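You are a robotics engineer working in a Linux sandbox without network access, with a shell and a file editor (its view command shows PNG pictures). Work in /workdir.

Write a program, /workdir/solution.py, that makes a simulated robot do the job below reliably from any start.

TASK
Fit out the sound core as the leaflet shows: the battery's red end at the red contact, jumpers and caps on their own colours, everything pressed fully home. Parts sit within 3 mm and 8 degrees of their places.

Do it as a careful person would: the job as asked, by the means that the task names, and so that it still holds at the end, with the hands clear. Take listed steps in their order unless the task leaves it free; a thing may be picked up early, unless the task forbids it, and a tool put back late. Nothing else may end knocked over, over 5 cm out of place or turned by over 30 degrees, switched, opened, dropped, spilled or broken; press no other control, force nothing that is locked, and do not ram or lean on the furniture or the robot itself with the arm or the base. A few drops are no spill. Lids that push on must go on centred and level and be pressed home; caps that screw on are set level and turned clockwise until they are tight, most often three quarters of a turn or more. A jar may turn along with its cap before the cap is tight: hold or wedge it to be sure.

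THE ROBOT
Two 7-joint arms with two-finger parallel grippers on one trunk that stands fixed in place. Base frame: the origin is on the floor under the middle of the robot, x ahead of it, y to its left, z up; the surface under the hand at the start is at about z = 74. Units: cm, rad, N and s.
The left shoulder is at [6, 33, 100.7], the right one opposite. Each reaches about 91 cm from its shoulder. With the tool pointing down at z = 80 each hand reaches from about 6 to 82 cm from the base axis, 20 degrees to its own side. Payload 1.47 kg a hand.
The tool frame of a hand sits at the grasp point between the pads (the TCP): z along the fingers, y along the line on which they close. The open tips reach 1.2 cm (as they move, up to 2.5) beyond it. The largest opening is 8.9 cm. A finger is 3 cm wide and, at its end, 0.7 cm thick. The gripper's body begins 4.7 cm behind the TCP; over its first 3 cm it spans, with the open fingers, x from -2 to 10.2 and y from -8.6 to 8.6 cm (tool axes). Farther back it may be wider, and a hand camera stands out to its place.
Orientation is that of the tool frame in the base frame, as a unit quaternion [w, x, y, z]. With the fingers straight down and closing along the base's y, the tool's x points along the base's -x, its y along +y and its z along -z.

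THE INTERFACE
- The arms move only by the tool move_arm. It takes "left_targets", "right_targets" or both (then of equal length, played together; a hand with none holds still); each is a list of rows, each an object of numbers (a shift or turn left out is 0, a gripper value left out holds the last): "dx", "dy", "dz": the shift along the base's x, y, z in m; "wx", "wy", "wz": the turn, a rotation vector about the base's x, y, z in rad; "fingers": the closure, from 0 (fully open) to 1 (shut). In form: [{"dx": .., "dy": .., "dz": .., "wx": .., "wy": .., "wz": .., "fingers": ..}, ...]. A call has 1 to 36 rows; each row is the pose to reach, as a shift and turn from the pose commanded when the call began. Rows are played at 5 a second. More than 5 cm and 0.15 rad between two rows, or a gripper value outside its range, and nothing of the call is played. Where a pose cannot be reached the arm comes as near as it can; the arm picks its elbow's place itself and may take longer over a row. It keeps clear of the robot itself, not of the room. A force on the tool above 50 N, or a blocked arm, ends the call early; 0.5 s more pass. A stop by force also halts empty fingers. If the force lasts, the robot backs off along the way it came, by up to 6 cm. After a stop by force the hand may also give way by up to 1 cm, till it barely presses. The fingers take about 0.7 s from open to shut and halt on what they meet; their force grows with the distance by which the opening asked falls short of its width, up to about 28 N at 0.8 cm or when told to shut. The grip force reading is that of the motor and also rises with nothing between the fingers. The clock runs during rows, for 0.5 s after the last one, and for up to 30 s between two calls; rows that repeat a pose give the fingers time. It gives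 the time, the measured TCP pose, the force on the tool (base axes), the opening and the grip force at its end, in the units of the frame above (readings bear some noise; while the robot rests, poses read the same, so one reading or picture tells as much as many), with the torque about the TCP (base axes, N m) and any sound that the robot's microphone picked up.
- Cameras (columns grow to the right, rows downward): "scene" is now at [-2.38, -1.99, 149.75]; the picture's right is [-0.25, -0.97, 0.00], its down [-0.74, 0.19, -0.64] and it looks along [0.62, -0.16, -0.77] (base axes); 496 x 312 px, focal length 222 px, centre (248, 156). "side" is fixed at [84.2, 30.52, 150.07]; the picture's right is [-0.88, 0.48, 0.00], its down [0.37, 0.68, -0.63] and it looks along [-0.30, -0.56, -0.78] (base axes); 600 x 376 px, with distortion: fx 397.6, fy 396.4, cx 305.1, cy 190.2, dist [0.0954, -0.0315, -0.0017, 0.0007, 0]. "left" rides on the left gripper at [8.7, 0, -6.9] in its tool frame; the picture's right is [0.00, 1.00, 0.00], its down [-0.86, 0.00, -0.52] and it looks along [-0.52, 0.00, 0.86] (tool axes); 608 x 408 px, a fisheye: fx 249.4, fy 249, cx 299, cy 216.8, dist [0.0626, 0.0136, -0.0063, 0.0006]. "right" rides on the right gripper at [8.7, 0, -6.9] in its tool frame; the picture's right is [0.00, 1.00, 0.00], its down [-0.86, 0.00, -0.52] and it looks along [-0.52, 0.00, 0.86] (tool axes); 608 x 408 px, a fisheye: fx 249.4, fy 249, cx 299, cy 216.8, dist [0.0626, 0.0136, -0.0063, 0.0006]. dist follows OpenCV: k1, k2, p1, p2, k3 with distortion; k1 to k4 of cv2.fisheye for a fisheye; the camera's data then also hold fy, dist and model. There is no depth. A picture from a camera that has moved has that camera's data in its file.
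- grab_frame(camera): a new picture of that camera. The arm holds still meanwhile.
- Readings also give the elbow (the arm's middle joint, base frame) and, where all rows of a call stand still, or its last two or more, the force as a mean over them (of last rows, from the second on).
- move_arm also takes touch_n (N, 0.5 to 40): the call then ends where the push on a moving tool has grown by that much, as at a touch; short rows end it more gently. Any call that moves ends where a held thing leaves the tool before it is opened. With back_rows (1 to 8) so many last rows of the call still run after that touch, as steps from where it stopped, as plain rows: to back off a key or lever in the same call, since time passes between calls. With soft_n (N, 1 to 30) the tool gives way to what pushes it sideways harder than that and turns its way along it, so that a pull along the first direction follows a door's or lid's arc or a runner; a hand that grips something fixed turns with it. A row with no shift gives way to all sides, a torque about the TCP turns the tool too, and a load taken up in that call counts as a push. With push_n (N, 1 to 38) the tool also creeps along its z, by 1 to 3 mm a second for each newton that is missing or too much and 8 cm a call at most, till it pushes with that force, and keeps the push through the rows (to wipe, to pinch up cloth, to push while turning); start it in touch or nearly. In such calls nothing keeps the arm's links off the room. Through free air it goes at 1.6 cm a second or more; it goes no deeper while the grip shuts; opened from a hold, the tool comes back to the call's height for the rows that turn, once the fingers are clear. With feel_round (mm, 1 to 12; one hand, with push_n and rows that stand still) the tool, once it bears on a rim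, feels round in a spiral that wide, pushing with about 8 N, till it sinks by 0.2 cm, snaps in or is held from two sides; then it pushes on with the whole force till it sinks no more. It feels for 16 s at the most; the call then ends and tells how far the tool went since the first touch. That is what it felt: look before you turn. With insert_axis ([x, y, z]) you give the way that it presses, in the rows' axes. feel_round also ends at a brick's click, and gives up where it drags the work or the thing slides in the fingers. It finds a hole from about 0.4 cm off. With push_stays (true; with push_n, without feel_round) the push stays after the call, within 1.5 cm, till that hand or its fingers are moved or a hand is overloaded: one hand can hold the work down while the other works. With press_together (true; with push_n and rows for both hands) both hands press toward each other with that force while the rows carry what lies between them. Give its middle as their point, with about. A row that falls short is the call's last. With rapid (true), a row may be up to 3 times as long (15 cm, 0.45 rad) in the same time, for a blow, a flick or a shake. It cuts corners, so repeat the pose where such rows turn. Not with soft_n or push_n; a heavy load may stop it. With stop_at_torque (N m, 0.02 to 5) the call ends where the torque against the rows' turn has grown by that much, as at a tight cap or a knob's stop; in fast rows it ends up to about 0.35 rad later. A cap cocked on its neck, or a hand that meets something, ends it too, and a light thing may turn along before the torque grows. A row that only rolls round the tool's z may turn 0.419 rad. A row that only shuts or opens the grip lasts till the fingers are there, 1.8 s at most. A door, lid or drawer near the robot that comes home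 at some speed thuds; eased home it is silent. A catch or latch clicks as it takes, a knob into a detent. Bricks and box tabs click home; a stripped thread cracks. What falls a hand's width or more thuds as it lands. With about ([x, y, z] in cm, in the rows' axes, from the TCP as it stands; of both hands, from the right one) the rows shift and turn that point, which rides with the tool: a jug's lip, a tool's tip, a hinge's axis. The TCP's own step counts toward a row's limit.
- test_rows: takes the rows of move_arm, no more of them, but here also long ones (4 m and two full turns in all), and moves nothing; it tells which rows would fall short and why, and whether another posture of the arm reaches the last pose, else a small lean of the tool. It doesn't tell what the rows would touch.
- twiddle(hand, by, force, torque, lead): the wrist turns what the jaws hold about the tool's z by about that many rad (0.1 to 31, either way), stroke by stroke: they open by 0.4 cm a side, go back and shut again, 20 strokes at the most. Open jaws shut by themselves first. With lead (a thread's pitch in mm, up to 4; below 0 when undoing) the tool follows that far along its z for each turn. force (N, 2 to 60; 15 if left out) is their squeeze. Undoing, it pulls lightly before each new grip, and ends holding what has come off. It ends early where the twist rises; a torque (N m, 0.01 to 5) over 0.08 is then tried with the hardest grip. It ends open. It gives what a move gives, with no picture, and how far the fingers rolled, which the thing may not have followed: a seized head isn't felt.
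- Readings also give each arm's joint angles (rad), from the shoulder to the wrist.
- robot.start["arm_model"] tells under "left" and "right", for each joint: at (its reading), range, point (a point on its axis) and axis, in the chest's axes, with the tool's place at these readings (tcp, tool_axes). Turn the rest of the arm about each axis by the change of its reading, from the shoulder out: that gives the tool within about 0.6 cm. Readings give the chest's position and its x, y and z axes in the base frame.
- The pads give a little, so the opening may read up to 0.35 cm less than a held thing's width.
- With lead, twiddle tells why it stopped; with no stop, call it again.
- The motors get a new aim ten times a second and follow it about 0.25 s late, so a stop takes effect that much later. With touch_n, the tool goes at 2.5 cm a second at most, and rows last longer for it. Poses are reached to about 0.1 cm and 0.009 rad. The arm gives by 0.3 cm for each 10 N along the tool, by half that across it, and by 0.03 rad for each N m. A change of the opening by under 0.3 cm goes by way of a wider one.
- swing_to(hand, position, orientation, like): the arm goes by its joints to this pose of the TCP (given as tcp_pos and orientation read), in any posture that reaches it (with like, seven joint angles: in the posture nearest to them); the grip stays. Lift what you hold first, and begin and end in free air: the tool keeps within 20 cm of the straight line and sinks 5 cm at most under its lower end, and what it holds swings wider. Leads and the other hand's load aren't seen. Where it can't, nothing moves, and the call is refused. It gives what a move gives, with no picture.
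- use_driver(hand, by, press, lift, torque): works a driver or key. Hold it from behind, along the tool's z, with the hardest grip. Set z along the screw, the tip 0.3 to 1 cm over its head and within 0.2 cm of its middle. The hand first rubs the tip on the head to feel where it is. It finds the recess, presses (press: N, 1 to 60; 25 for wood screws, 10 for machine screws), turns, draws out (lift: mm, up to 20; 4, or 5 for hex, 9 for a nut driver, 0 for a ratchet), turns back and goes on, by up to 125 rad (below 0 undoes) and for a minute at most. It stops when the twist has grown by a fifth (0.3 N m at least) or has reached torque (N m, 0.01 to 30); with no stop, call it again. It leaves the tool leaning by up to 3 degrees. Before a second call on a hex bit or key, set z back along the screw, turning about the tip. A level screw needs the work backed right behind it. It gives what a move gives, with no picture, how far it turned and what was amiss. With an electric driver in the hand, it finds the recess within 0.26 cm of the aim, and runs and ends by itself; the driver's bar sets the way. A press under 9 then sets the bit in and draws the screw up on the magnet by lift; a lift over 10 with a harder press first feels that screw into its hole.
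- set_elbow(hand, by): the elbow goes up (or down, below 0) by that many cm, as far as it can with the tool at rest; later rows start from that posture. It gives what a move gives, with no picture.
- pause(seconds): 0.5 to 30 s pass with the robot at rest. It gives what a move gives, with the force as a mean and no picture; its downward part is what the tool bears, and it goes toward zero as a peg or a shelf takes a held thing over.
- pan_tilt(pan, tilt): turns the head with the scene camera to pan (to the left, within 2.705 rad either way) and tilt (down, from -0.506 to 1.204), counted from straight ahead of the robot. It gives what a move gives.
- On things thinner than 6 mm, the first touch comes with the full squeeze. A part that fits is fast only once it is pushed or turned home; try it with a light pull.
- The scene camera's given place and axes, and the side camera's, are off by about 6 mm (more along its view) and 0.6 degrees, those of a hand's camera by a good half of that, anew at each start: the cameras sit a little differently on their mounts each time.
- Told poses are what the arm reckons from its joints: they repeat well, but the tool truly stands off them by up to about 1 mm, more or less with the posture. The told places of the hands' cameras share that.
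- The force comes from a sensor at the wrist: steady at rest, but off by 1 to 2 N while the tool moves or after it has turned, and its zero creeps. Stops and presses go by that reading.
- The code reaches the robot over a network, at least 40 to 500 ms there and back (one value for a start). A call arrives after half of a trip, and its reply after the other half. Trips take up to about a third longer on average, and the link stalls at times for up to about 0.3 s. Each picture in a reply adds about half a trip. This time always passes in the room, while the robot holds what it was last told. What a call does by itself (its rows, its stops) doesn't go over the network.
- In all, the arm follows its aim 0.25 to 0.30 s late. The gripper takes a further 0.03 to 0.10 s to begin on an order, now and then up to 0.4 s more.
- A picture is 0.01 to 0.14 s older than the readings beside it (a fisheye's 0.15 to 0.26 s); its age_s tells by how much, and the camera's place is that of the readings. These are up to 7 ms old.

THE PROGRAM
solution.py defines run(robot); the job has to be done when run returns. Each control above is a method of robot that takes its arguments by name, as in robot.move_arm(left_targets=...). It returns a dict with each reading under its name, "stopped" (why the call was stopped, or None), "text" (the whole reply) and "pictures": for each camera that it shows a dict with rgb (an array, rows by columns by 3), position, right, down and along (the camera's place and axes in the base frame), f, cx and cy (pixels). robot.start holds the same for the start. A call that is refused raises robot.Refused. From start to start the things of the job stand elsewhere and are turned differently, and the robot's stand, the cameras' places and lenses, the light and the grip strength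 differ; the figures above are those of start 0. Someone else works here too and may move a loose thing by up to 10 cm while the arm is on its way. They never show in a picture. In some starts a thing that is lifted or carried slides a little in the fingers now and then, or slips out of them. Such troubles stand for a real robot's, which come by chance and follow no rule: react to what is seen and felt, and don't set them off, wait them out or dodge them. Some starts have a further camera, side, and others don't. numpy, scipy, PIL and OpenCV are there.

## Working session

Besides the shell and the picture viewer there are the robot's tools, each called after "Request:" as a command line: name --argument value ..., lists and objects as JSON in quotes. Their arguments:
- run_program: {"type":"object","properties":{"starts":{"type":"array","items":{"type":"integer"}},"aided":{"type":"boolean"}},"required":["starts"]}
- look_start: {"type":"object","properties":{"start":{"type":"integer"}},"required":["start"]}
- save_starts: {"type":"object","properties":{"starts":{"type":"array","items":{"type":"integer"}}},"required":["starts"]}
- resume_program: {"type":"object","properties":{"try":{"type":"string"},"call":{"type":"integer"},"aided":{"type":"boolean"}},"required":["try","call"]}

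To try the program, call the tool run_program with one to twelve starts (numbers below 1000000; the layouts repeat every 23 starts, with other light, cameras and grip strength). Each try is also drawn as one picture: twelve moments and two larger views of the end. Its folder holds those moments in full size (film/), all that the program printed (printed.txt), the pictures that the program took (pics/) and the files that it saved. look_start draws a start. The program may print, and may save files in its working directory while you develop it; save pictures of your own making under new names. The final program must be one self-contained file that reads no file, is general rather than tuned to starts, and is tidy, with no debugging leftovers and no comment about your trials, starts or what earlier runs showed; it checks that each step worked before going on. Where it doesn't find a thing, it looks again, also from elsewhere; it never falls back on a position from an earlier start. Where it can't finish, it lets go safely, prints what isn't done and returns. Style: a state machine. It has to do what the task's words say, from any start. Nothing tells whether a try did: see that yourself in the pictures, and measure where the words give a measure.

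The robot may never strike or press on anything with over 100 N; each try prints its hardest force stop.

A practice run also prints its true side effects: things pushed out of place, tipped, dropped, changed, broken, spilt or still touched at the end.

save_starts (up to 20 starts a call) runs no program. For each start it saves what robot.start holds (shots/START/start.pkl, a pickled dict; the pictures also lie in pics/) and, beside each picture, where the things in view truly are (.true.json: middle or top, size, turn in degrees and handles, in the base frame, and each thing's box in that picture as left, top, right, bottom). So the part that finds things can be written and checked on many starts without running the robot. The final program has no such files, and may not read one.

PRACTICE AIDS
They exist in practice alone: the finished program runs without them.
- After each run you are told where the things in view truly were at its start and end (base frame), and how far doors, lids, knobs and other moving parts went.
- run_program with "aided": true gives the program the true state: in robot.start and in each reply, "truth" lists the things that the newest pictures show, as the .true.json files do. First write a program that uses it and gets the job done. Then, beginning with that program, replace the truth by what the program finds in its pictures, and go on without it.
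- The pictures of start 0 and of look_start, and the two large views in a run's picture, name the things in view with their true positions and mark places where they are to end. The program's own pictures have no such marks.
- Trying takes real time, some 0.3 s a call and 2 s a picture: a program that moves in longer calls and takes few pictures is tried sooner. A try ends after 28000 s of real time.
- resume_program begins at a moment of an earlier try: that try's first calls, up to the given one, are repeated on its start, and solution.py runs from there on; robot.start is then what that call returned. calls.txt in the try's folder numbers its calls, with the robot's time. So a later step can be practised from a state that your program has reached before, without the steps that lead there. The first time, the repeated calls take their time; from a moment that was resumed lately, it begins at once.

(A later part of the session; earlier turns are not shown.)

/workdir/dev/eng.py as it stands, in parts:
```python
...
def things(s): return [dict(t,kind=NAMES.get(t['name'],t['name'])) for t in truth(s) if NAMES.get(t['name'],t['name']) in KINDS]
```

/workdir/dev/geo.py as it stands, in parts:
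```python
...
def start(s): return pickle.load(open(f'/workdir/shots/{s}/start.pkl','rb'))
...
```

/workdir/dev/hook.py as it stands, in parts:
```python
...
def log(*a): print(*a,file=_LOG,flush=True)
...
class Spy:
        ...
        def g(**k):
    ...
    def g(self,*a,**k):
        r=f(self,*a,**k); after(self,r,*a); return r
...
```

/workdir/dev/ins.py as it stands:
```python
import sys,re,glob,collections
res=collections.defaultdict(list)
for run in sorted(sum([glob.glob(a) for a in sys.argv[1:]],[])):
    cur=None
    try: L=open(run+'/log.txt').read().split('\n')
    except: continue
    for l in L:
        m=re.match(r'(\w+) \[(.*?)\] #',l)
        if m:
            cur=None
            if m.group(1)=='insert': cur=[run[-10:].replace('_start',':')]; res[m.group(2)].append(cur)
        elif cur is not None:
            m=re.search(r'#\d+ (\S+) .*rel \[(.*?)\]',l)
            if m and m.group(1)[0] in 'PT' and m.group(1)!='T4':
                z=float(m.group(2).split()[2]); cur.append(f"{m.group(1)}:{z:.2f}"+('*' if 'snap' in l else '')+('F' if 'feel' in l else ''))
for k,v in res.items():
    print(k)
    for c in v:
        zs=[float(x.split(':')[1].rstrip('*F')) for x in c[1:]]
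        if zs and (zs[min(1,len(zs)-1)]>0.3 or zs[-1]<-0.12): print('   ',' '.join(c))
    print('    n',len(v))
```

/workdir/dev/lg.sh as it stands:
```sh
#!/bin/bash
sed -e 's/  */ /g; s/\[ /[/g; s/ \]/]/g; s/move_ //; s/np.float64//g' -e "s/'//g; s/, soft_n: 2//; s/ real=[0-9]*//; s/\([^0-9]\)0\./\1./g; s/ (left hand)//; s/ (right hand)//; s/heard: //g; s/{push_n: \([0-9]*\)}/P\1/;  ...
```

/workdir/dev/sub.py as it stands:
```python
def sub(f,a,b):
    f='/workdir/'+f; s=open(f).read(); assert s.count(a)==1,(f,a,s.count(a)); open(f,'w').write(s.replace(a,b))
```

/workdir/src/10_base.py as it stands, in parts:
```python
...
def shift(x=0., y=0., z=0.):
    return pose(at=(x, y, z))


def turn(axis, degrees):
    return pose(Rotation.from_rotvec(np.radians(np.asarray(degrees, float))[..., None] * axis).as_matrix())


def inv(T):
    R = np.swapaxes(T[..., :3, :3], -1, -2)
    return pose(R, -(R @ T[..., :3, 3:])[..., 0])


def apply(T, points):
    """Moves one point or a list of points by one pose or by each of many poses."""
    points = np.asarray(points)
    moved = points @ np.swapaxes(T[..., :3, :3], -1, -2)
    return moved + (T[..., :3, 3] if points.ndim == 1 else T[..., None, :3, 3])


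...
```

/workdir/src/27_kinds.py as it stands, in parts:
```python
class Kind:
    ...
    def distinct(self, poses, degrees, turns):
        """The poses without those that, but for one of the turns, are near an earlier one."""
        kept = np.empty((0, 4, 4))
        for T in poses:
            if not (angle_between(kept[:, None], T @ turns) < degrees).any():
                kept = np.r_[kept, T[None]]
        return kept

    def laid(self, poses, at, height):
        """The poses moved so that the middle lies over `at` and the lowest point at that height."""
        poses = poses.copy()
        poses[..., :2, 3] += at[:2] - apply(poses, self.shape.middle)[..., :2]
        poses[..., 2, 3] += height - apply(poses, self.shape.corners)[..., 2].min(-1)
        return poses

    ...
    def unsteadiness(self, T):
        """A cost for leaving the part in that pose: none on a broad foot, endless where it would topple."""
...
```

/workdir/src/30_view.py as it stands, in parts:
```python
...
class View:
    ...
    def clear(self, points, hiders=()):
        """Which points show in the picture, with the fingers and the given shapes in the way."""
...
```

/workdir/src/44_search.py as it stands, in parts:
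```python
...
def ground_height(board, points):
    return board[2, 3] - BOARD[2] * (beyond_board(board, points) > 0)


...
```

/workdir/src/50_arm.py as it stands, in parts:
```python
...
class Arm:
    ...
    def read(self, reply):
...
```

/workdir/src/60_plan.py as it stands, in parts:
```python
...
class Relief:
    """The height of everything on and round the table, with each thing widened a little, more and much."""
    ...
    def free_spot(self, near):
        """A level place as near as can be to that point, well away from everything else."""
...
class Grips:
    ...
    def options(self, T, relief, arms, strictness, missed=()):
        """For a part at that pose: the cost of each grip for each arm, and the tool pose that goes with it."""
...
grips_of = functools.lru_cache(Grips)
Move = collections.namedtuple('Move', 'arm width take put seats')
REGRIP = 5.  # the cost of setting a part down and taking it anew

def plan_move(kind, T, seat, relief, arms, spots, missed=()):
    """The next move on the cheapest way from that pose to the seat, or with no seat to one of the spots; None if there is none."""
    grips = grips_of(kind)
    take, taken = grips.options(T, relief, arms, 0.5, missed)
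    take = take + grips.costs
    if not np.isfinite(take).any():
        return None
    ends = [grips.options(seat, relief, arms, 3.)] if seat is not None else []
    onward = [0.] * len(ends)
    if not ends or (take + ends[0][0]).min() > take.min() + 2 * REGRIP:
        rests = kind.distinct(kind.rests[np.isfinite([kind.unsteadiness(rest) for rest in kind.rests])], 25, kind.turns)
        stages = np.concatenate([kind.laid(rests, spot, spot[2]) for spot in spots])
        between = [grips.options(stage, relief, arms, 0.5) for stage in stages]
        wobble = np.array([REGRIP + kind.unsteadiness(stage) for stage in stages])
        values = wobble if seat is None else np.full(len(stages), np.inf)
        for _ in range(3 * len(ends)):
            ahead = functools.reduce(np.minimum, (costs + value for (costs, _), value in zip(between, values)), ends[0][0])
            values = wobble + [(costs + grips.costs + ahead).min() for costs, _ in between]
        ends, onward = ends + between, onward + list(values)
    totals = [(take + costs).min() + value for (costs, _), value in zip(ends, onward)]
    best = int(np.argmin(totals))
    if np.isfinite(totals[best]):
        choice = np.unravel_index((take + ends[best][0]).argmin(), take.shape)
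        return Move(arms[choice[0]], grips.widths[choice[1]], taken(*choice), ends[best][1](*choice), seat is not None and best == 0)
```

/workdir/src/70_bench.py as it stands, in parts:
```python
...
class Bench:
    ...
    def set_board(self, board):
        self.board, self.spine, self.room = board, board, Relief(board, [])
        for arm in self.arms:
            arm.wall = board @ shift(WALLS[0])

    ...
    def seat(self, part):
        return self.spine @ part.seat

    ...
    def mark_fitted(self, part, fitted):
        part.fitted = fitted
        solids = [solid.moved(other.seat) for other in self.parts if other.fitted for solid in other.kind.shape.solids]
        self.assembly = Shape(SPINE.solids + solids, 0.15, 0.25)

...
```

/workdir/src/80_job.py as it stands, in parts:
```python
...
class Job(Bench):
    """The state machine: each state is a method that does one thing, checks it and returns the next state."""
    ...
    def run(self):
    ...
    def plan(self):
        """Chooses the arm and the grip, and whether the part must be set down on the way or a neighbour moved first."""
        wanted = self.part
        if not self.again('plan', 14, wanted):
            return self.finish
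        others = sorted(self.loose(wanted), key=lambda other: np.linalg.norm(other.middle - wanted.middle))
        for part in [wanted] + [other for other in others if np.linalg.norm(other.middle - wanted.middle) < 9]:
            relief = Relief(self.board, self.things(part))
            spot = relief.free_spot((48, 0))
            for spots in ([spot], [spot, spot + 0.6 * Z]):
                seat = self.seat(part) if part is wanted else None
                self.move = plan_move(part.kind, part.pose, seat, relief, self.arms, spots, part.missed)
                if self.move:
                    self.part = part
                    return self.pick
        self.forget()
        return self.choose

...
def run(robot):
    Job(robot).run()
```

```bash
cd /workdir; cat src/40_colour.py; cat dev/hook.py
```

```text
# ---------------------------------------------------------------- colours

# Each paint's brightness, redness and blueness (logarithms, against the table's grey), and the Cholesky factor of their scatter.
PAINTS = {
    'table': (0.00, 0.00, 0.00, 0.00, 0.104, 0.000, 0.019, 0.000, 0.000, 0.019),
    'tan': (-0.06, 0.12, -0.24, 0.00, 0.105, 0.000, 0.019, 0.001, 0.000, 0.020),
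    'black': (-0.68, 0.02, -0.06, 0.50, 0.334, 0.005, 0.072, 0.009, -0.047, 0.091),
    'slate': (-0.40, 0.01, 0.02, 0.44, 0.211, 0.010, 0.144, 0.003, -0.157, 0.073),
    'cone': (-0.15, 0.01, -0.03, 0.68, 0.187, -0.010, 0.050, 0.022, -0.072, 0.051),
    'bronze': (-0.02, 0.05, -0.08, 0.46, 0.139, -0.001, 0.053, 0.008, -0.081, 0.049),
    'green': (-0.62, -0.42, -0.42, 0.32, 0.259, 0.035, 0.245, 0.033, 0.097, 0.111),
    'red': (-0.53, 0.87, -0.11, 0.51, 0.245, -0.113, 0.231, 0.018, 0.039, 0.090),
    'yellow': (-0.01, 0.16, -0.86, 0.68, 0.207, -0.013, 0.036, 0.084, -0.117, 0.209),
    'white': (0.37, 0.02, -0.02, 0.62, 0.201, 0.002, 0.039, 0.011, -0.020, 0.040),
    'orange': (-0.26, 0.55, -0.62, 0.66, 0.197, -0.033, 0.084, 0.076, -0.157, 0.108),
    'blue': (-0.45, -0.33, 0.48, 0.51, 0.195, 0.050, 0.132, -0.037, -0.099, 0.058),
    'steel': (-0.06, 0.05, -0.08, 0.36, 0.228, 0.015, 0.065, 0.003, -0.081, 0.066),
    'purple': (-0.34, 0.36, 0.60, 0.41, 0.209, -0.022, 0.093, -0.005, 0.178, 0.122),
    'copper': (-0.58, 0.60, -0.54, 0.43, 0.328, -0.105, 0.128, 0.106, -0.125, 0.124),
    'lamp': (0.13, 0.19, -0.69, 0.67, 0.208, -0.042, 0.077, 0.055, 0.006, 0.107),
    'teal': (-0.27, -0.45, -0.01, 0.30, 0.277, 0.124, 0.246, -0.007, -0.055, 0.053),
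    'glass': (0.37, -0.16, -0.07, 0.69, 0.210, -0.009, 0.058, 0.023, -0.054, 0.044),
    'brass': (-0.50, 0.22, -0.57, 0.29, 0.286, -0.020, 0.064, 0.065, -0.120, 0.102),
    'grey': (0.08, 0.02, -0.02, 0.44, 0.221, 0.003, 0.026, 0.006, -0.010, 0.029),
    'wood': (0.07, 0.20, -0.29, 0.62, 0.155, -0.001, 0.024, 0.005, -0.011, 0.031),
}
TONES = np.array([[1, 1, 1], [3, -3, 0], [0, -3, 3]], np.float32).T / 3


def likelihoods(tones):
    """How well each paint suits each tone, as logarithms: by paint, then for side faces and for top faces."""
    flat = np.ascontiguousarray(tones.reshape(-1, 3).T)
    for *mean, lit, a, b, c, d, e, f in PAINTS.values():
        sharpen = np.linalg.inv(np.float32([[a, 0, 0], [b, c, 0], [d, e, f]]))
        off = sharpen @ (flat - np.float32(mean)[:, None])
        distances = [((off - sharpen[:, :1] * np.float32(change)) ** 2).sum(0) for change in (-lit, 0)]
        yield (-np.float32(np.log(a * c * f)) - 4 * np.log1p(np.array(distances) / 5)).reshape(2, *tones.shape[:2])


def beyond_board(board, points):
    """How far points lie outside the board's outline; below zero over the board."""
    return (np.abs(apply(inv(board), points)[..., :2]) - BOARD[:2]).max(-1)


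def backdrop(view, board, pixels):
    """What the pixels show where no part is in the way: board, table or other things; and the hand's own fingers."""
    rays = view.rays(pixels)
    top, foot = (view.eye + rays * ((board[2, 3] - depth - view.eye[2]) / np.minimum(rays[..., 2:], -0.05))
                 for depth in (0, BOARD[2]))
    beyond = np.minimum(beyond_board(board, top), beyond_board(board, foot))
    rim = (beyond < 0.25) & (beyond_board(board, top) > -0.25)
    shown, origin, stride = view.holds(pixels, 2), pixels[0, 0], pixels[0, 1, 0] - pixels[0, 0, 0]
    for shape, T in view.hiders:
        hull = cv2.convexHull(((view.project(apply(T, shape.edge)) - origin) / stride).astype(np.int32))
        shown &= cv2.dilate(cv2.fillConvexPoly(np.zeros(shown.shape, np.uint8), hull, 1), np.ones((3, 3))) == 0
    eye, way = apply(inv(board), view.eye), rays @ board[:3, :3]
    facing = Y - LEAN * Z
    sheet = eye + way * ((LEAFLET[1] - 0.3 + LEAN * BOARD[2] - eye @ facing) / np.maximum(way @ facing, 1e-3))[..., None]
    leaflet = (np.abs(sheet[..., 0]) < LEAFLET[0] + 0.3) & (sheet[..., 2] > -BOARD[2])
    return beyond, rim, leaflet | ~in_work_area(board, foot, 0), shown


def in_work_area(board, points, margin):
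    x, y = np.moveaxis(apply(inv(board), points), -1, 0)[:2]
    return (np.abs(x) < WALLS[0] - margin) & (y > margin - FRONT) & (y < WALLS[1] - margin) & (
        (y < LEAFLET[1] - 0.3 - margin) | (np.abs(x) > LEAFLET[0] + 0.3 + margin))


def lighting(view, board):
    """How exposure, shade and colour cast shift the tones over a picture, by the look of the table and the board."""
    if view.light is None:
        height, width = view.rgb.shape[:2]
        pixels = np.stack(np.meshgrid(np.arange(2, width, 4), np.arange(2, height, 4)), -1)
        beyond, rim, other, shown = backdrop(view, board, pixels)
        off = np.log(cv2.resize(view.rgb, None, fx=0.25, fy=0.25, interpolation=cv2.INTER_AREA) + 8) @ TONES
        off -= (beyond < 0)[..., None] * np.float32(PAINTS['tan'][:3])
        usable = shown & ~rim & ~other & (beyond > 4.5 - BOARD[1])
        light = np.median(off[usable], axis=0) if usable.any() else np.zeros(3)
        for tolerance, blur in ((0.6, 14), (0.3, 9), (0.15, 6)):
            weight = usable * np.exp(-(((off - light) / [tolerance, 0.07, 0.09]) ** 2).sum(-1))
            light = (cv2.GaussianBlur(off * weight[..., None], (0, 0), blur) + 0.03 * light) / (
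                cv2.GaussianBlur(weight, (0, 0), blur)[..., None] + 0.03)
        view.light = np.float32(light)
    return cv2.resize(view.light, None, fx=4, fy=4)


class Patch:
    """A piece of a picture as maps: where each paint shows other than expected, and where edges run in each direction."""

    def __init__(self, view, board, known, points=None):
        height, width = view.rgb.shape[:2]
        corners = np.array([[0, 0], [width, height]]) if points is None else view.project(points)
        self.low = np.clip(corners.min(0) - 6, 0, [width - 8, height - 8]).astype(int)
        high = np.clip(corners.max(0) + 6, self.low + 8, [width, height]).astype(int)
        self.view, self.size = view, high - self.low
        piece = np.s_[self.low[1]:high[1], self.low[0]:high[0]]
        tones = np.log(view.rgb[piece] + 8) @ TONES - lighting(view, board)[piece]
        beyond, rim, other, self.shown = backdrop(view, board, np.stack(np.meshgrid(*map(np.arange, self.low, high)), -1))
        expected = {'tan': (beyond < 0.15), 'table': beyond > -0.15, 'white': other, 'black': other}
        self.busy, self.open = rim | other, self.shown & ~other
        for shape, T in known:
            for paint in shape.paint_names:
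                mask = self.cover(apply(T, shape.skin[shape.skin_paint == paint]), 0.3)
                expected[paint], self.busy = expected.get(paint, False) | mask, self.busy | mask
        self.suits = dict(zip(PAINTS, likelihoods(tones)))
        usual = np.max([np.where(mask, self.suits[paint].max(0), -99) for paint, mask in expected.items()], 0)
        self.rival = np.maximum(usual, np.max([suit.max(0) for suit in self.suits.values()], 0) - 2.5)
        smooth = cv2.GaussianBlur(tones * np.float32([1, 0.8, 0.8]), (0, 0), 1.)
        dx, dy = (cv2.Sobel(smooth, cv2.CV_32F, *order, ksize=1, scale=0.5) for order in ((1, 0), (0, 1)))
        xx, xy, yy = ((a * b) @ np.ones(3, np.float32) for a, b in ((dx, dx), (dx, dy), (dy, dy)))
        angles = np.arange(8, dtype=np.float32)[:, None, None] * np.float32(np.pi / 8)
        slopes = np.sqrt(np.abs(np.cos(angles) ** 2 * xx + np.sin(2 * angles) * xy + np.sin(angles) ** 2 * yy))
        slopes = np.maximum(slopes - np.roll(slopes, 4, 0), 0) ** 2
        self.edges = self.shown * (slopes / (slopes + 0.02 ** 2) - np.where(self.busy, 0.5, 0.25).astype(np.float32))

    def colour(self, paint):
        """From -1 to 1, how much each pixel speaks for a side face and for a top face of that paint."""
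        least = {'steel': [-0.15, -0.15], 'white': [-0.15, -1]}.get(paint, [-1, -1])
        return self.shown * np.clip((self.suits[paint] - self.rival) / 2.5, np.float32(least)[:, None, None], 1)

    def cover(self, points, radius):
        """The pixels within that many cm of the points."""
        mask = np.zeros(self.size[::-1], np.uint8)
        at = (self.view.project(points) - self.low).round().astype(int)
        inside = ((at >= -5) & (at < self.size + 5)).all(1)
        if inside.any():
            mask[tuple(np.clip(at[inside], 0, self.size - 1).T[::-1])] = 1
            reach = int(radius * self.view.focal[0] / np.linalg.norm(points[inside] - self.view.eye, axis=1).min())
            mask = cv2.dilate(mask, cv2.getStructuringElement(cv2.MORPH_ELLIPSE, (2 * reach + 1,) * 2))
        return mask > 0

    def scores(self, kind, poses, shifts, hiders=()):
        """How well the part suits the picture in each pose at each shift, and the most that it could."""
        view, shape = self.view, kind.shape
        middle = apply(poses, shape.middle).mean(0)
        moves = (view.project(middle + shifts) - view.project(middle)).round().astype(int)
        pad = np.abs(moves).max() + 1
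        maps = np.pad(np.concatenate([self.edges, *map(self.colour, shape.paint_names)]), [(0, 0), (pad, pad), (pad, pad)])
        strides = np.array([1, maps.shape[2]])
        layer_of = 8 + 2 * np.searchsorted(shape.paint_names, shape.skin_paint)
        found, most = np.zeros((len(poses), len(shifts))), np.zeros(len(poses))
        for k, T in enumerate(poses):
            eye = apply(inv(T), view.eye)
            facing = np.einsum('ni,ni->n', shape.skin_normal, unit(eye - shape.skin))
            skin = np.flatnonzero(facing > 0.15)[::2]
            skin = skin[~shape.hides(eye, shape.skin[skin])]
            index, at, across, rim = shape.outline(eye)
            points = apply(T, np.r_[shape.skin[skin], at])
            pixels = view.project(points)
            normal = view.project(apply(T, at + 0.01 * across)) - pixels[len(skin):]
            layers = np.r_[layer_of[skin] + (shape.skin_normal[skin] @ T[2, :3] > 0.6), np.round(np.arctan2(normal[:, 1], normal[:, 0]) * 8 / np.pi).astype(int) % 8]
            length = shape.span[index] * np.linalg.norm(np.cross(shape.along[index], unit(eye - at)), axis=1)
            weights = np.r_[2 * shape.skin_area * facing[skin], length * np.where(rim, 0.4, 0.2)].astype(np.float32)
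            weights *= view.clear(points, hiders) if hiders else 1
            pixels = np.clip((pixels - self.low).round().astype(int), -1, self.size)
            places = layers * maps[0].size + (pixels + pad) @ strides
            found[k] = weights @ maps.take(places[:, None] + moves @ strides, mode='clip')
            most[k] = weights @ np.pad(self.shown, 1)[pixels[:, 1] + 1, pixels[:, 0] + 1]
        return found, most


# ======== dev hook
import pickle,time,os,sys,traceback,glob,copy
_LOG=open('log.txt','w'); _t0=time.time()
np.set_printoptions(precision=2,suppress=True,linewidth=200)
def log(*a): print(*a,file=_LOG,flush=True)
_NAMES={'lens block':'lens','copper light module':'light module','purple crystal':'crystal','crystal cage':'cage','green battery':'battery','battery clip':'clip','orange button cap':'orange cap','blue button cap':'blue cap'}
class Spy:
    def __init__(s,r): s.r=r; s.Refused=r.Refused; s.start=r.start; s.n=0; s.job=None; s.pics=0
    def __getattr__(s,name):
        f=getattr(s.r,name)
        def g(**k):
            s.n+=1; _q=[s.job.arm and s.job.arm.joints]
            try: r=f(**k)
            except Exception as e: log('   REFUSED',name,e); raise
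            j=s.job; a=j.arm
            if name=='grab_frame':
                s.last=r
                P=dict(r['pictures'][k['camera']]); pickle.dump(P,open(f'p{s.n}.pkl','wb')) if DUMP else None
                return r
            o={x:y for x,y in k.items() if not x.endswith('targets') and x not in('position','orientation','like','insert_axis')}
            snd=[l for l in r['text'].split('\n') if 'heard' in l.lower()]
            rows=k.get('left_targets') or k.get('right_targets') or []
            grip=len(rows)==2 and 'fingers' in rows[0] and abs(rows[0]['dx'])<1e-9
            if a and (name=='move_arm' and (o or grip) or r['stopped'] or snd or name in('swing_to','set_elbow')):
                h=a.hand; keep=a.sounds[:]; a.read(r); a.sounds[:]=keep; rel=''
                if getattr(j,'home',None) is not None and j.state in('insert','tamp','relatch','review','poke'): rel='rel '+str((inv(j.spine)[:3,:3]@(a.pose-j.home)[:3,3]))+' %.1fd'%angle_between(a.pose,j.home)
                if name in('swing_to','set_elbow'): rel=f'q {_q[0]} > {a.joints}'
                log(f'   #{s.n} {name[:5]}',o,'F',np.array(r[h+'_contact_force']).round(1),'o',r[h+'_opening'],rel,('TOUCH' if 'touch was asked' in r['stopped'] or 'as much as was asked' in r['stopped'] else 'STOP '+r['stopped'][:200]) if r['stopped'] else '',*snd)
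            if TEXT: log(len(rows),r['text'])
            return r
        return g
DUMP=False; TEXT=False
def _ov(view,items,centre,half,n=240):
    c=view.project(np.asarray(centre,float)); k=half*249/np.linalg.norm(centre-view.eye); s=n/(2*k)
    A=np.array([[s,0,n/2-s*c[0]],[0,s,n/2-s*c[1]]])
    im=cv2.warpAffine(view.rgb,A,(n,n),flags=cv2.INTER_CUBIC); im=(255*(np.clip(im,0,255)/255)**.8).astype(np.uint8)
    for i,(shape,T) in enumerate(items):
        e=Edges(view,shape,T,2,items[:i]+items[i+1:]); a=e.agreement()
        for p,g in zip(e.pixels@A[:,:2].T+A[:,2],a): cv2.circle(im,(int(p[0]*16),int(p[1]*16)),9,(0,255,0) if g>.4 else (255,0,255),-1,cv2.LINE_AA,4)
    return im
def snap(job,tag,views,items,centre,half):
    im=np.hstack([_ov(v,items,centre,half) for v in views]); cv2.putText(im,f'{job.robot.n} {tag}',(3,12),0,.4,(255,255,0))
    cv2.imwrite(f'ov{job.robot.n:04d}_{tag}.jpg',im[:,:,::-1])
def tw(T,about=(0,0,0)): d=untwist(T,about); return f'{d[:3]} {np.degrees(d[3:]).round(1)}'
def desc(T): return f"{np.degrees(np.arcsin(T[2,0])):.0f}/{np.degrees(np.arcsin(T[2,1])):.0f}y{np.degrees(np.arctan2(T[1,0],T[0,0])):.0f}"
def wrap(cls,name,after):
    f=getattr(cls,name)
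    def g(self,*a,**k):
        r=f(self,*a,**k); after(self,r,*a); return r
    g.__name__=name; setattr(cls,name,g)
_Q=[]
def _arr(self,T,options,f=Arm.arrive):
    if not self.is_near(T,1.6,3): log('   SHORT',tw(self.pose@inv(T),T[:3,3]),self.joints,[l[:200] for l in self.reply['text'].split('\n') if 'reach' in l or 'short' in l])
    return f(self,T,options)
Arm.arrive=_arr
wrap(Search,'lying',lambda s,r:_Q.append(round(float(r[0]),2)))
_R=[None]
wrap(Search,'refine',lambda s,r,*a:_R.__setitem__(0,r))
def _true(j,kind,near):
    return [t for t in j.robot.last.get('truth',[]) if _NAMES.get(t['name'],t['name'])==kind.name and np.linalg.norm(np.array(t['centre'])-near)<2.5]
def _dump(j,view,tag,**k):
    pickle.dump(dict(pic=j.robot.last['pictures'][j.arm.hand],mount=j.arm.mount,camera=j.arm.camera,opening=view.opening,step=j.parts.index(j.part),board=j.board,spine=j.spine,
        fitted=[p.fitted for p in j.parts],poses=[p.pose for p in j.parts],truth=j.robot.last.get('truth'),**k),open(f'd{j.robot.n:04d}_{tag}.pkl','wb'))
def _po(self,part,forces,f=Job.press_on):
    log('   press_on',part.name,part.seat[0,3]); return f(self,part,forces)
Job.press_on=_po
def _fh(j,slide,view):
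    k=j.part.kind; T=view.tool@j.held; nominal=j.gripped; m=apply(nominal,k.shape.middle); c=apply(T,k.shape.middle); _dump(j,view,j.state,gripped=j.gripped)
    log(f'   #{j.robot.n} hold q{j.dev:.2f} slide {slide:.2f}',untwist(j.held@inv(nominal),m)[:3],*[f"true {(np.array(t['centre'])-apply(view.tool,m))@view.tool[:3,:3]} {t['tilt']}" for t in _true(j,k,c)])
    if abs(slide)>.14: snap(j,'hold',[view],[(k.shape,T)],c,k.shape.radius+1)
wrap(Job,'see_hold',_fh)
def _ss(j,ag,view,*a):
    k=j.part.kind; seat=j.spine@j.part.seat
    log(f'   spine a{ag:.2f}',tw(inv(j.board@j.part.seat)@seat))
    if j.held is not None: snap(j,'seat',[view],[(k.shape,view.tool@j.held),(j.assembly,j.spine)],seat[:3,3]+Z,k.shape.radius+2)
wrap(Job,'see_spine',_ss)
def _sd(j,r,p,views):
    _dump(j,views[-1],'check'); log(f'   #{j.robot.n} seated q{r[0]:.2f} h{r[1]:.2f}',*[f"true {apply(inv(j.spine),np.array(t['centre']))-apply(p.seat,p.kind.shape.middle)} {t['yaw']} {t['tilt']}" for t in _true(j,p.kind,p.middle)])
    snap(j,'check',views,[(p.kind.shape,p.pose)],p.middle,p.kind.shape.radius+1.5)
wrap(Job,'see_seated',_sd)
def _wf(name,f):
    g=globals()[name]
    def h(*a): r=g(*a); f(r); return r
    globals()[name]=h
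_wf('find_board',lambda r:log(f'   board {r[1]:.2f}')); _wf('calibrate',lambda r:log(f'   calibrated {r[1]:.2f}'))
def _after(j,name):
    p=j.part
    if name in('survey','search'): log('   q',_Q,'missing',[q.kind.name for q in j.parts if q.pose is None])
    if name=='inspect':
        log('   q',_Q, *(() if p.pose is None else (apply(inv(j.board),p.middle),desc(p.pose))))
        if p.pose is not None and j.views: snap(j,'insp',j.views[-2:],[(p.kind.shape,p.pose)],p.middle,p.kind.shape.radius+1.5)
    if name=='plan' and j.move: m=j.move; j.planned=p.pose; log('   ',m.arm.hand,m.width,desc(m.take),'>',desc(m.put),m.seats)
    if name=='pick' and _R[0]: log('   hover q%.2f'%_R[0][1],tw(_R[0][2]@inv(j.planned),apply(j.planned,p.kind.shape.middle)))
    _Q.clear()
def _save(j):
    d=dict(spine=j.spine,board=j.board,parts=[{k:v for k,v in vars(p).items() if k!='kind'} for p in j.parts],arms=[(a.mount,a.camera,a.offset) for a in j.arms],arm=j.arm and j.arms.index(j.arm),
           clock=max(a.reply['clock'] for a in j.arms),tcp=[a.told[:3,3] for a in j.arms])
    pickle.dump(d,open(f'state{j.robot.n:04d}.pkl','wb'))
def _load(j,d):
    j.set_board(d['board']); j.spine=d['spine']; j.arm=None if d['arm'] is None else j.arms[d['arm']]
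    for p,v in zip(j.parts,d['parts']): vars(p).update({k:v[k] for k in ('pose','fitted','last_seen','quality')})
    j.arms[0].sounds=['snap']*j.open_latches(); ({})
    for a,v in zip(j.arms,d['arms']): a.mount,a.camera,a.offset=v; a.read(j.robot.start)
    j.mark_fitted(j.parts[0],j.parts[0].fitted)
RESUME=None; STOP=None
def run(robot):
    spy=Spy(robot); log(os.getcwd(),globals().get('SOFT'))
    if RESUME:
        d=pickle.loads(RESUME); spy.start=dict(robot.start); spy.start['arm_model']=d['arm_model']
        spy.start['pictures']={h:dict(rgb=np.zeros((4,4,3)),f=1,cx=0,cy=0,right=X,down=Y,along=Z,position=X) for h in HANDS}
    j=spy.job=Job(spy); j.state=''
    def traced(state):
        def g():
            j.state=name=state.__name__
            if name=='choose':
                _save(j)
                if STOP and sum(p.fitted for p in j.parts)>=STOP: return None
            else: log(f'{name} [{j.part.kind.name if j.part else ""}] #{spy.n} t={max(a.reply["clock"] for a in j.arms):.0f} real={time.time()-_t0:.0f}')
            try: nxt=state()
            except Mishap as m: log('   MISHAP',m); raise
            _after(j,name)
            return nxt
        g.__name__=state.__name__
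        return g
    for n in 'find survey choose search inspect plan pick carry put_back set_down align insert check tamp relatch review recover finish poke'.split():
        if hasattr(j,n): setattr(j,n,traced(getattr(j,n)))
    if RESUME: _load(j,d); j.find=j.choose; spy.n=d['n']
    try: j.run()
    except Exception: log(traceback.format_exc()); print(traceback.format_exc()[-600:])
    log('END',spy.n,f'real={time.time()-_t0:.0f} cpu={time.process_time():.0f}')
```

```bash
cd /workdir/runs; bash ../dev/lg.sh 021_start14/log.txt | awk '{print substr($0,1,200)}' | awk '/#378 /{f=1} /blue cap/{f=0} f' | grep -E "^ (right|left|q )|insert" ; grep -m3 -A6 '^insert' 021_start14/log.txt | cut -c1-200 | head -8; ls 021_start14 | grep state | tr '\n' ' '; cat ../dev/eng.py; cat ../dev/k2.py | head -60
```

```text
 right 1.5 -0/-0y63 > -0/-0y60 False
 q [.72] [-10.18 -8.67 .7] 0/-90y151
 right 1.5 0/0y61 > -0/-0y60 False
 q [.55] [-9.83 -8.15 .79] 0/-90y151
 right 1.5 -0/0y61 > -0/-0y60 False
 q [.7] [-9.94 -8.65 .7] -0/-90y150
 right 1.5 0/0y60 > -0/-0y60 False
 q [.62] [-10.01 -8.23 .75] 0/-90y151
 right 1.5 0/0y61 > -0/-0y60 False
 q [.71] [-9.92 -8.38 .7] -0/-90y149
 right 1.5 0/0y59 > -0/-0y60 False
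 q [.5] [-11.39 -7.73 .43] 13/-75y-167
 left 1.5 -7/0y-79 > 0/0y-0 False
 q [.79] [-9.88 -7.73 .68] 0/0y-1
 right 1.5 0/0y59 > -0/0y90 True
insert [orange cap] #497 t=1245
insert [speaker] #55 t=129 real=257
   #56 move_ {'touch_n': 4} F [-0.1 -0.2 -0.3] o 2.59 rel [-0.03 -0.05  1.14] 0.1d 
   #57 move_ {'touch_n': 3} F [-0.1  0.3  0.4] o 2.59 rel [ 0.05 -0.01 -0.05] 0.2d TOUCH
   #58 move_ {'push_n': 7, 'soft_n': 2} F [-1.1 -0.5  6.4] o 2.59 rel [-0.02  0.09 -0.07] 0.4d 
   #59 move_ {} F [-0.3 -0.1 -0.1] o 3.2 rel [-0.01  0.09 -0.07] 0.2d 
check [speaker] #59 t=137 real=270
   spine a0.61 [-0.02 -0.08 -0.01] [-0.   0.1 -0.2]
--
state0046.pkl state0062.pkl state0083.pkl state0094.pkl state0109.pkl state0129.pkl state0146.pkl state0155.pkl state0180.pkl state0197.pkl state0213.pkl state0222.pkl state0241.pkl state0249.pkl state0258.pkl state0281.pkl state0301.pkl state0309.pkl state0317.pkl state0325.pkl state0340.pkl state0356.pkl state0371.pkl state0387.pkl state0402.pkl state0418.pkl state0433.pkl state0451.pkl state0466.pkl state0481.pkl state0508.pkl state0525.pkl state0540.pkl state0556.pkl state0571.pkl state0586.pkl state0590.pkl state0594.pkl state0598.pkl import sys,glob,json,pickle,time,os
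sys.path.insert(0,'/workdir/dev')
import geo
from geo import save
for f in sorted(glob.glob('/workdir/src/*.py')): exec(compile(open(f).read(),f,'exec'))
np.set_printoptions(precision=3,suppress=True,linewidth=170)
def truth(s):
    seen={}
    for f in sorted(glob.glob(f'/workdir/shots/{s}/pics/*.true.json')):
        for t in json.load(open(f))['things']: seen[(t['name'],tuple(t['centre']))]=t
    return list(seen.values())
def overlay(view,items,centre,half,n=256,hiders=(),gamma=.8):
    c=view.project(np.asarray(centre,float)); k=half*249/np.linalg.norm(centre-view.eye); s=n/(2*k)
    A=np.array([[s,0,n/2-s*c[0]],[0,s,n/2-s*c[1]]])
    im=cv2.warpAffine(view.rgb,A,(n,n),flags=cv2.INTER_CUBIC); im=(255*(np.clip(im,0,255)/255)**gamma).astype(np.uint8)
    for shape,T in items:
        e=Edges(view,shape,T,2,hiders); a=e.agreement()
        for p,g in zip(e.pixels@A[:,:2].T+A[:,2],a):
            cv2.circle(im,(int(p[0]*16),int(p[1]*16)),10,(0,255,0) if g>.4 else (255,0,255),-1,cv2.LINE_AA,4)
    return im
def sheet(ims,cols,fn):
    ims=list(ims)+[np.zeros_like(ims[0])]*(-len(ims)%cols)
    save(fn,np.vstack([np.hstack(ims[i:i+cols]) for i in range(0,len(ims),cols)]))
def survey(s):
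    d=sorted(glob.glob(f'/workdir/runs/008_start{s}/views.pkl')+glob.glob(f'/workdir/runs/01[01]_start{s}/views.pkl'))[-1]
    return pickle.load(open(d,'rb'))
SURVEYED=[0,1,2,3,4,5,6,8,9,11,13,14,16,19]
def full(view,items,scale=1.25,own=False):
    im=cv2.resize(view.rgb,None,fx=scale,fy=scale,interpolation=cv2.INTER_CUBIC).clip(0,255).astype(np.uint8)
    for shape,T in items:
        e=Edges(view,shape,T,2,own=own); a=e.agreement()
        for p,g in zip((e.pixels+.5)*scale-.5,a): cv2.circle(im,(int(p[0]*16),int(p[1]*16)),9,(0,255,0) if g>.4 else (255,0,255),-1,cv2.LINE_AA,4)
    return im
from types import SimpleNamespace as NS
CAMERA = shift(8.7, 0, -6.87) @ turn(Y, -31.1) @ turn(Z, 90)
def arms_of(s): return {h:Arm(NS(start=geo.start(s)),h) for h in HANDS}
def calibrated(s):
    S,m=pickle.load(open('/workdir/dev/cal.pkl','rb'))[s]; A=arms_of(s)
    for h in HANDS: A[h].mount,A[h].camera=m[h]
    return S,[HandView(v,A[v['hand']],v['opening']) for v in survey(s)[1]]
NAMES={'lens block':'lens','copper light module':'light module','purple crystal':'crystal','crystal cage':'cage','green battery':'battery','battery clip':'clip','orange button cap':'orange cap','blue button cap':'blue cap'}
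def things(s): return [dict(t,kind=NAMES.get(t['name'],t['name'])) for t in truth(s) if NAMES.get(t['name'],t['name']) in KINDS]
# dry run of travel with a kinematic arm
from eng import *
class Fake:
    Refused=ValueError
    def __init__(s,start): s.start=start; s.sw=0; s.mv=0; s.t=0
def patch(j):
    r=j.robot
    def play(a,poses,opening=None,**o):
        r.mv+=1; r.t+=.2*len(poses)+.8
        for T in poses:
            for _ in range(4):
                (e,),(J,)=a.lack(a.joints[None],T[None]); a.joints=a.joints+J.T@np.linalg.solve(J@J.T+1e-4*np.eye(6),e)
            q=a.joints
            if abs(q[2])>1.1 or q[3]<.4 or q[5]<.2 or abs(q[6])>3 or abs(e).max()>.01: print('  BAD',r.tag,a.hand,q,T[:3,3]); break
        a.pose=a.told=poses[-1]
        if opening is not None: a.opening=opening
        return True
    def swing(a,T):
        q,ok=a.inverse(T[None]); r.sw+=1; r.t+=6; r.tags.append(r.tag)
        if not ok[0]: print('  swing unreachable',r.tag,q,T[:3,3])
        a.joints=q[0]; a.pose=a.told=T; return True
    Arm.play=play; Arm.swing=swing; Arm.picture=lambda a:None
boot=pickle.load(open('boot.pkl','rb')); cal=pickle.load(open('cal.pkl','rb'))
for s in eval(sys.argv[1]):
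    r=Fake(geo.start(s)); r.tags=[]; r.tag='park'; j=Job(r); patch(j); S=cal[s][0]; j.set_board(S); t0=time.time()
    for a in j.arms: a.swing(PARKED[a.hand])
    r.tag='tour'; j.tour(INNER_STOPS,21); n=len(j.views); r.tag='cal'
    for arm, side in zip(j.arms[::-1], (-1, 1)):
        at = apply(j.board, [np.clip(apply(inv(j.board), [60, 10 * side, 0])[0], -8, 8), 0, 1])
        for yaw in (-110, -35, 35, 110): j.look(at + 13.5 * Z + 7 * turn(Z, yaw)[:3, 0], at, [arm], [yaw - 15, yaw, yaw + 15])
    n=(n,len(j.views)); B=[[t['kind'],T] for t,T,a,i in boot[s]]
    for p in j.parts: b=[b for b in B if b[0]==p.kind.name][0]; B=[x for x in B if x is not b]; p.pose=b[1]
    out=[]
    for p in j.parts:
        j.part=p; k=p.kind
        for it in range(4):
            r.tag='insp '+k.name
            if it: j.look_round(p.middle,13.5,(105,255))
            j.plan(); m=j.move
            if m is None: out.append(k.name+' NONE'); break
            r.tag='pick '+k.name; j.travel(m.arm,m.take,m.width+PLAY); m.arm.follow([m.take],.5); j.load=apply(inv(m.take)@p.pose,k.shape.corners)
            r.tag='carry '+k.name; j.travel(m.arm,m.put); m.arm.follow([m.put],.5); j.load=np.empty((0,3))
            T=m.put@inv(m.take)@p.pose
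            if m.seats: break
            out.append(k.name); p.pose=k.laid(T,apply(T,k.shape.middle),ground_height(S,apply(T,k.shape.middle)))
        j.mark_fitted(p,True)
    print(s,n,f'{time.time()-t0:.0f}s moves',r.mv,'swings',dict(collections.Counter(r.tags)),'regrips',out,flush=True)
```

```bash
cd /workdir/dev; export OMP_NUM_THREADS=1 OPENBLAS_NUM_THREADS=1; cat > m1.py <<'E'
from eng import *
def desc(T): return f"{np.degrees(np.arcsin(T[2,0])):.0f}/{np.degrees(np.arcsin(T[2,1])):.0f}y{np.degrees(np.arctan2(T[1,0],T[0,0])):.0f}"
def load(run,n,s):
    d=pickle.load(open(f'/workdir/runs/{run}/state{n:04d}.pkl','rb'))
    j=Job(NS(start=geo.start(s),Refused=ValueError)); j.set_board(d['board']); j.spine=d['spine']
    for p,v in zip(j.parts,d['parts']): vars(p).update(v)
    for a,v in zip(j.arms,d['arms']): a.mount,a.camera,a.offset=v
    j.mark_fitted(j.parts[0],j.parts[0].fitted)
    return j
if __name__=='__main__':
    j=load('021_start14',356,14); p=j.parts[9]; k=p.kind; g=grips_of(k)
    relief=Relief(j.board,j.things(p)); spot=relief.free_spot((48,0)); print(spot,p.middle,desc(p.pose),len(p.missed))
    rests = k.distinct(k.rests[np.isfinite([k.unsteadiness(r) for r in k.rests])], 25, k.turns)
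    stages=k.laid(rests,spot,spot[2]); seat=g.options(j.seat(p),relief,j.arms,3.)[0]
    B=[g.options(s,relief,j.arms,.5)[0] for s in stages]
    for s,b in zip(stages,B): print(desc(s),apply(s,k.shape.middle)[2].round(2),k.unsteadiness(s),(b+g.costs).min().round(1),'direct',(b+g.costs+seat).min().round(1),'to',[(b+g.costs+c).min().round(0) for c in B[:1]+B[-2:]])
    for dz in (-.1,-.05,0,.05):
        b=g.options(shift(z=dz)@p.pose,relief,j.arms,.5,p.missed)[0]; print(dz,(b+g.costs+seat).min(),np.array([(b+g.costs+c).min().round(0) for c in B]))
E
python m1.py; cat ../src/25_models.py | grep -n -i "cap" 
```

```text
[52.359 -0.179 75.108] [52.289 -0.214 76.299] 0/-90y150 1
0/0y0 75.69 0.0 2.6 direct 2.8 to [np.float64(3.0), np.float64(inf), np.float64(inf)]
-0/0y180 75.69 0.0 2.3 direct inf to [np.float64(inf), np.float64(inf), np.float64(inf)]
0/-90y0 75.86 1.0 2.4 direct inf to [np.float64(inf), np.float64(2.0), np.float64(2.0)]
0/-90y30 75.86 1.0 2.3 direct inf to [np.float64(inf), np.float64(2.0), np.float64(2.0)]
0/-90y60 75.86 1.0 2.3 direct inf to [np.float64(inf), np.float64(2.0), np.float64(2.0)]
0/-90y90 75.86 1.0 2.3 direct inf to [np.float64(inf), np.float64(2.0), np.float64(2.0)]
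0/-90y120 75.86 1.0 2.3 direct inf to [np.float64(inf), np.float64(2.0), np.float64(2.0)]
0/-90y150 75.86 1.0 2.3 direct inf to [np.float64(inf), np.float64(2.0), np.float64(2.0)]
0/-90y180 75.86 1.0 2.4 direct inf to [np.float64(inf), np.float64(2.0), np.float64(2.0)]
0/nany-150 75.86 1.0 2.3 direct inf to [np.float64(inf), np.float64(2.0), np.float64(2.0)]
0/-90y-120 75.86 1.0 2.3 direct inf to [np.float64(inf), np.float64(2.0), np.float64(2.0)]
0/-90y-90 75.86 1.0 2.3 direct inf to [np.float64(inf), np.float64(2.0), np.float64(2.0)]
0/-90y-60 75.86 1.0 2.3 direct inf to [np.float64(inf), np.float64(2.0), np.float64(2.0)]
0/-90y-30 75.86 1.0 2.3 direct inf to [np.float64(inf), np.float64(2.0), np.float64(2.0)]
-0.1 inf [inf inf  2.  2.  2.  2.  2.  2.  2.  2.  2.  2.  2.  2.]
-0.05 inf [inf inf  2.  2.  2.  2.  2.  2.  2.  2.  2.  2.  2.  2.]
0 inf [inf inf  2.  2.  2.  2.  2.  2.  2.  2.  2.  2.  2.  2.]
0.05 inf [inf inf  2.  2.  2.  2.  2.  2.  2.  2.  2.  2.  2.  2.]
43:def cap(paint):
66:        'orange cap': cap('orange'),
67:        'blue cap': cap('blue'),/workdir/dev/m1.py:2: RuntimeWarning: invalid value encountered in arcsin
  def desc(T): return f"{np.degrees(np.arcsin(T[2,0])):.0f}/{np.degrees(np.arcsin(T[2,1])):.0f}y{np.degrees(np.arctan2(T[1,0],T[0,0])):.0f}"
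```

```bash
cd /workdir/dev; export OMP_NUM_THREADS=1 OPENBLAS_NUM_THREADS=1; python - <<'E'
from sub import sub
s=open('/workdir/src/60_plan.py').read()
i=s.index('def plan_move(')
s=s[:i]+'''def plan_move(kind, T, seat, relief, arms, drops, missed=()):
    """The next move on the cheapest way from that pose to the seat or, with no seat, to a free spot; None if there is none.

    On the way the part may be let go at a free spot, from one of the heights in `drops`, and gripped anew there.
    """
    grips = grips_of(kind)
    take, taken = grips.options(T, relief, arms, 0.5, missed)
    take = take + grips.costs
    if not np.isfinite(take).any():
        return None
    ends = [grips.options(seat, relief, arms, 3.)] if seat is not None else []
    onward = [0.] * len(ends)
    if not ends or (take + ends[0][0]).min() > take.min() + 2 * REGRIP:
        spot = relief.free_spot((48, 0))
        rests = kind.distinct(kind.rests[np.isfinite([kind.unsteadiness(rest) for rest in kind.rests])], 25, kind.turns)
        stages = kind.laid(rests, spot, spot[2])
        puts = [grips.options(shift(z=drop) @ stage, relief, arms, 0.5) for drop in drops for stage in stages]
        trouble = np.array([[REGRIP + kind.unsteadiness(stage) + 5 * drop for stage in stages] for drop in drops])
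        values = trouble.ravel() + (np.inf if ends else 0)
        for _ in range(3 * len(ends)):
            ahead = functools.reduce(np.minimum, (costs + value for (costs, _), value in zip(puts, values)), ends[0][0])
            values = (trouble + [(costs + grips.costs + ahead).min() for costs, _ in puts[:len(stages)]]).ravel()
        ends, onward = ends + puts, onward + list(values)
    totals = [(take + costs).min() + value for (costs, _), value in zip(ends, onward)]
    best = int(np.argmin(totals))
    if np.isfinite(totals[best]):
        choice = np.unravel_index((take + ends[best][0]).argmin(), take.shape)
        return Move(arms[choice[0]], grips.widths[choice[1]], taken(*choice), ends[best][1](*choice), seat is not None and best == 0)
'''
open('/workdir/src/60_plan.py','w').write(s)
sub('/workdir/src/80_job.py','''            relief = Relief(self.board, self.things(part))
            spot = relief.free_spot((48, 0))
            for spots in ([spot], [spot, spot + 0.6 * Z]):
                seat = self.seat(part) if part is wanted else None
                self.move = plan_move(part.kind, part.pose, seat, relief, self.arms, spots, part.missed)
''','''            relief, seat = Relief(self.board, self.things(part)), self.seat(part) if part is wanted else None
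            for drops in ([0], [0, 0.5, 1]):
                self.move = plan_move(part.kind, part.pose, seat, relief, self.arms, drops, part.missed)
''')
E
cat > m2.py <<'E'
from m1 import *
import warnings; warnings.simplefilter('ignore')
rng=np.random.default_rng(int(sys.argv[1]))
j=load('021_start14',46,14)
for p in j.parts: p.pose=None
for p in j.parts:
    k=p.kind; out=[]; t0=time.time()
    downs=[]
    for r in k.rests:
        if np.isfinite(k.unsteadiness(r)) and not any(np.abs((k.turns[:,:3,:3]@r[2,:3])-d).max(1).min()<.15 for d in downs):
            downs.append(r[2,:3]); at=np.array([rng.uniform(40,55),rng.uniform(-40,40),0])
            p.pose=k.laid(turn(Z,rng.uniform(0,360))@r,at,ground_height(j.board,at)); j.part=p; p.tries.clear(); seq=desc(p.pose)
            for it in range(6):
                t1=time.time(); j.part=p; nxt=j.plan(); m=j.move
                if m is None: seq+=' NONE'; break
                tl=lambda T:np.degrees(np.arcsin(T[2,0])).round()
                if m.seats: seq+=f' seat({tl(m.take):.0f}>{tl(m.put):.0f})'; break
                T=m.put@inv(m.take)@p.pose; c=apply(T,k.shape.middle); L=k.laid(T,c,ground_height(j.board,c))
                seq+=f' ({tl(m.take):.0f}>{tl(m.put):.0f} d{(T-L)[2,3]:.1f} {time.time()-t1:.0f}s)'; p.pose=shift(*rng.normal(0,.05,3))@turn(Z,0)@L
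            else: seq+=' LOOP'
            out.append(seq)
    print(p.name,' | '.join(out),flush=True); p.pose=None
    j.mark_fitted(p,True)
E
python m2.py 1
```

```text
Traceback (most recent call last):
  File "<stdin>", line 34, in <module>
  File "/workdir/dev/sub.py", line 2, in sub
    f='/workdir/'+f; s=open(f).read(); assert s.count(a)==1,(f,a,s.count(a)); open(f,'w').write(s.replace(a,b))
                       ~~~~^^^
FileNotFoundError: [Errno 2] No such file or directory: '/workdir//workdir/src/80_job.py'
Traceback (most recent call last):
  File "/workdir/dev/m2.py", line 14, in <module>
    t1=time.time(); j.part=p; nxt=j.plan(); m=j.move
                                  ~~~~~~^^
  File "/workdir/src/80_job.py", line 113, in plan
    self.move = plan_move(part.kind, part.pose, seat, relief, self.arms, spots, part.missed)
                ~~~~~~~~~^^^^^^^^^^^^^^^^^^^^^^^^^^^^^^^^^^^^^^^^^^^^^^^^^^^^^^^^^^^^^^^^^^^
  File "/workdir/src/60_plan.py", line 147, in plan_move
    puts = [grips.options(shift(z=drop) @ stage, relief, arms, 0.5) for drop in drops for stage in stages]
                          ~~~~~^^^^^^^^
  File "/workdir/src/10_base.py", line 35, in shift
    return pose(at=(x, y, z))
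  File "/workdir/src/10_base.py", line 28, in pose
    R, at = np.asarray(R, float), np.asarray(at, float)
                                  ~~~~~~~~~~^^^^^^^^^^^
ValueError: setting an array element with a sequence. The requested array has an inhomogeneous shape after 1 dimensions. The detected shape was (3,) + inhomogeneous part.
```

```bash
cd /workdir/runs; python - <<'E'
import re
s=open('../dev/ins.py').read()
s=s.replace("L=open(run+'/log.txt').read().split('\\n')","import subprocess; L=subprocess.run(['bash','/workdir/dev/lg.sh',run+'/log.txt'],capture_output=True,text=True).stdout.split('\\n')")
s=s.replace("zs[min(1,len(zs)-1)]>0.3 or zs[-1]<-0.12","zs[min(1,len(zs)-1)]>0.3 or zs[-1]<-0.15").replace("print('    n',len(v))","print('    n',len(v),'after first push',sorted(float(c[min(2,len(c)-1)].split(':')[1].rstrip('*F')) for c in v if len(c)>1)[::3])")
open('../dev/ins.py','w').write(s)
E
python ../dev/ins.py '019_*' '020_*' '021_*' | cut -c1-150 | head -90
```

```text
Traceback (most recent call last):
  File "/workdir/runs/../dev/ins.py", line 15, in <module>
    z=float(m.group(2).split()[2]); cur.append(f"{m.group(1)}:{z:.2f}"+('*' if 'snap' in l else '')+('F' if 'feel' in l else ''))
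ValueError: could not convert string to float: '.'
```

```bash
cd /workdir/dev; export OMP_NUM_THREADS=1 OPENBLAS_NUM_THREADS=1; python - <<'E'
from sub import sub
sub('src/80_job.py','''            relief = Relief(self.board, self.things(part))
            spot = relief.free_spot((48, 0))
            for spots in ([spot], [spot, spot + 0.6 * Z]):
                seat = self.seat(part) if part is wanted else None
                self.move = plan_move(part.kind, part.pose, seat, relief, self.arms, spots, part.missed)
''','''            relief, seat = Relief(self.board, self.things(part)), self.seat(part) if part is wanted else None
            for drops in ([0], [0, 0.5, 1]):
                self.move = plan_move(part.kind, part.pose, seat, relief, self.arms, drops, part.missed)
''')
E
python m2.py 1
```

```text
speaker 0/0y52 seat(-0>0) | -90/0y152 (-30>60 d-0.0 9s) seat(-0>0)
battery 0/0y-166 seat(-30>-30) | -90/0y109 seat(60>-30) | 90/0y145 seat(60>-30)
clip 0/0y-90 seat(0>0) | -0/0y173 (-30>60 d-0.0 9s) (-30>60 d-0.0 9s) seat(-0>-0) | 0/-90y-80 (-30>60 d-0.0 9s) seat(0>0) | -90/0y22 (-0>-0 d-0.0 9s) seat(60>-30)
clip 0/0y-177 seat(0>-0) | -0/0y-127 (-30>60 d-0.0 9s) (-30>60 d-0.0 9s) seat(0>-0) | 0/-90y-50 (-30>60 d-0.0 9s) seat(-0>0) | -90/0y-101 (-0>-0 d-0.0 8s) (60>-30 d-0.0 8s) seat(-0>-0)
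sound card 0/0y-38 seat(0>0) | -0/0y-171 (-30>60 d-0.0 17s) seat(60>-30) | 0/-90y88 (60>-30 d-0.0 18s) seat(-0>-0) | 0/90y59 (-30>60 d-0.0 18s) seat(0>-0) | -90/0y2 (-30>60 d-0.0 18s) seat(-0>0) | 90/0y-99 seat(60>-30)
switch block 0/0y-48 seat(0>-0) | -0/0y-57 (-30>60 d-0.0 16s) (-30>60 d-0.0 19s) seat(0>-0) | 0/nany-109 (-30>60 d-0.0 15s) seat(0>0) | 0/90y-149 (-30>60 d-0.0 15s) seat(0>0) | -90/0y40 seat(60>-30) | 90/0y113 (-30>60 d-0.0 15s) seat(-0>-0)
red jumper 0/0y-87 seat(0>-0) | -0/0y68 (-30>60 d-0.0 6s) (-30>60 d-0.0 6s) seat(-0>-0) | 0/-90y-83 (-30>60 d-0.0 7s) seat(-0>-0) | -90/0y-55 (60>-30 d-0.0 6s) seat(0>-0)
white jumper 0/0y-9 seat(0>-0) | -0/0y8 (60>-30 d-0.0 6s) seat(60>-30) | 0/-90y-87 (-30>60 d-0.0 6s) seat(0>-0) | -90/0y6 (0>0 d-0.0 6s) seat(60>-30)
cutoff pin 0/0y75 seat(15>15) | -0/0y-71 (60>-30 d1.0 17s) (60>-30 d-0.0 4s) seat(15>15) | 0/-90y161 (-0>-0 d-0.0 4s) (60>-30 d-0.0 5s) seat(15>15)
orange cap 0/0y-50 seat(0>-0) | -0/0y-76 (60>-30 d1.0 17s) (60>-30 d1.0 15s) seat(0>-0) | 0/-90y12 NONE
blue cap 0/0y-155 seat(0>-0) | -0/0y-124 (60>-30 d1.0 16s) seat(60>-30) | 0/-90y17 (-0>-0 d-0.0 4s) seat(60>-30)
crystal 0/0y-17 seat(15>15) | -90/0y-56 (-0>-0 d-0.0 8s) (-0>-0 d-0.0 8s) (-0>-0 d-0.0 8s) (60>-30 d0.5 8s) seat(-0>-0)
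light module 0/0y155 seat(-0>-0) | -90/0y139 (-30>60 d-0.0 7s) seat(-0>-0)
lens 0/0y-42 seat(0>-0) | -90/0y-63 (-30>60 d-0.0 7s) seat(0>-0)
cage 0/0y48 seat(0>-0) | -0/0y135 (60>-30 d-0.0 6s) seat(60>-30) | 0/-90y41 (-30>60 d-0.0 5s) seat(-0>-0)
```

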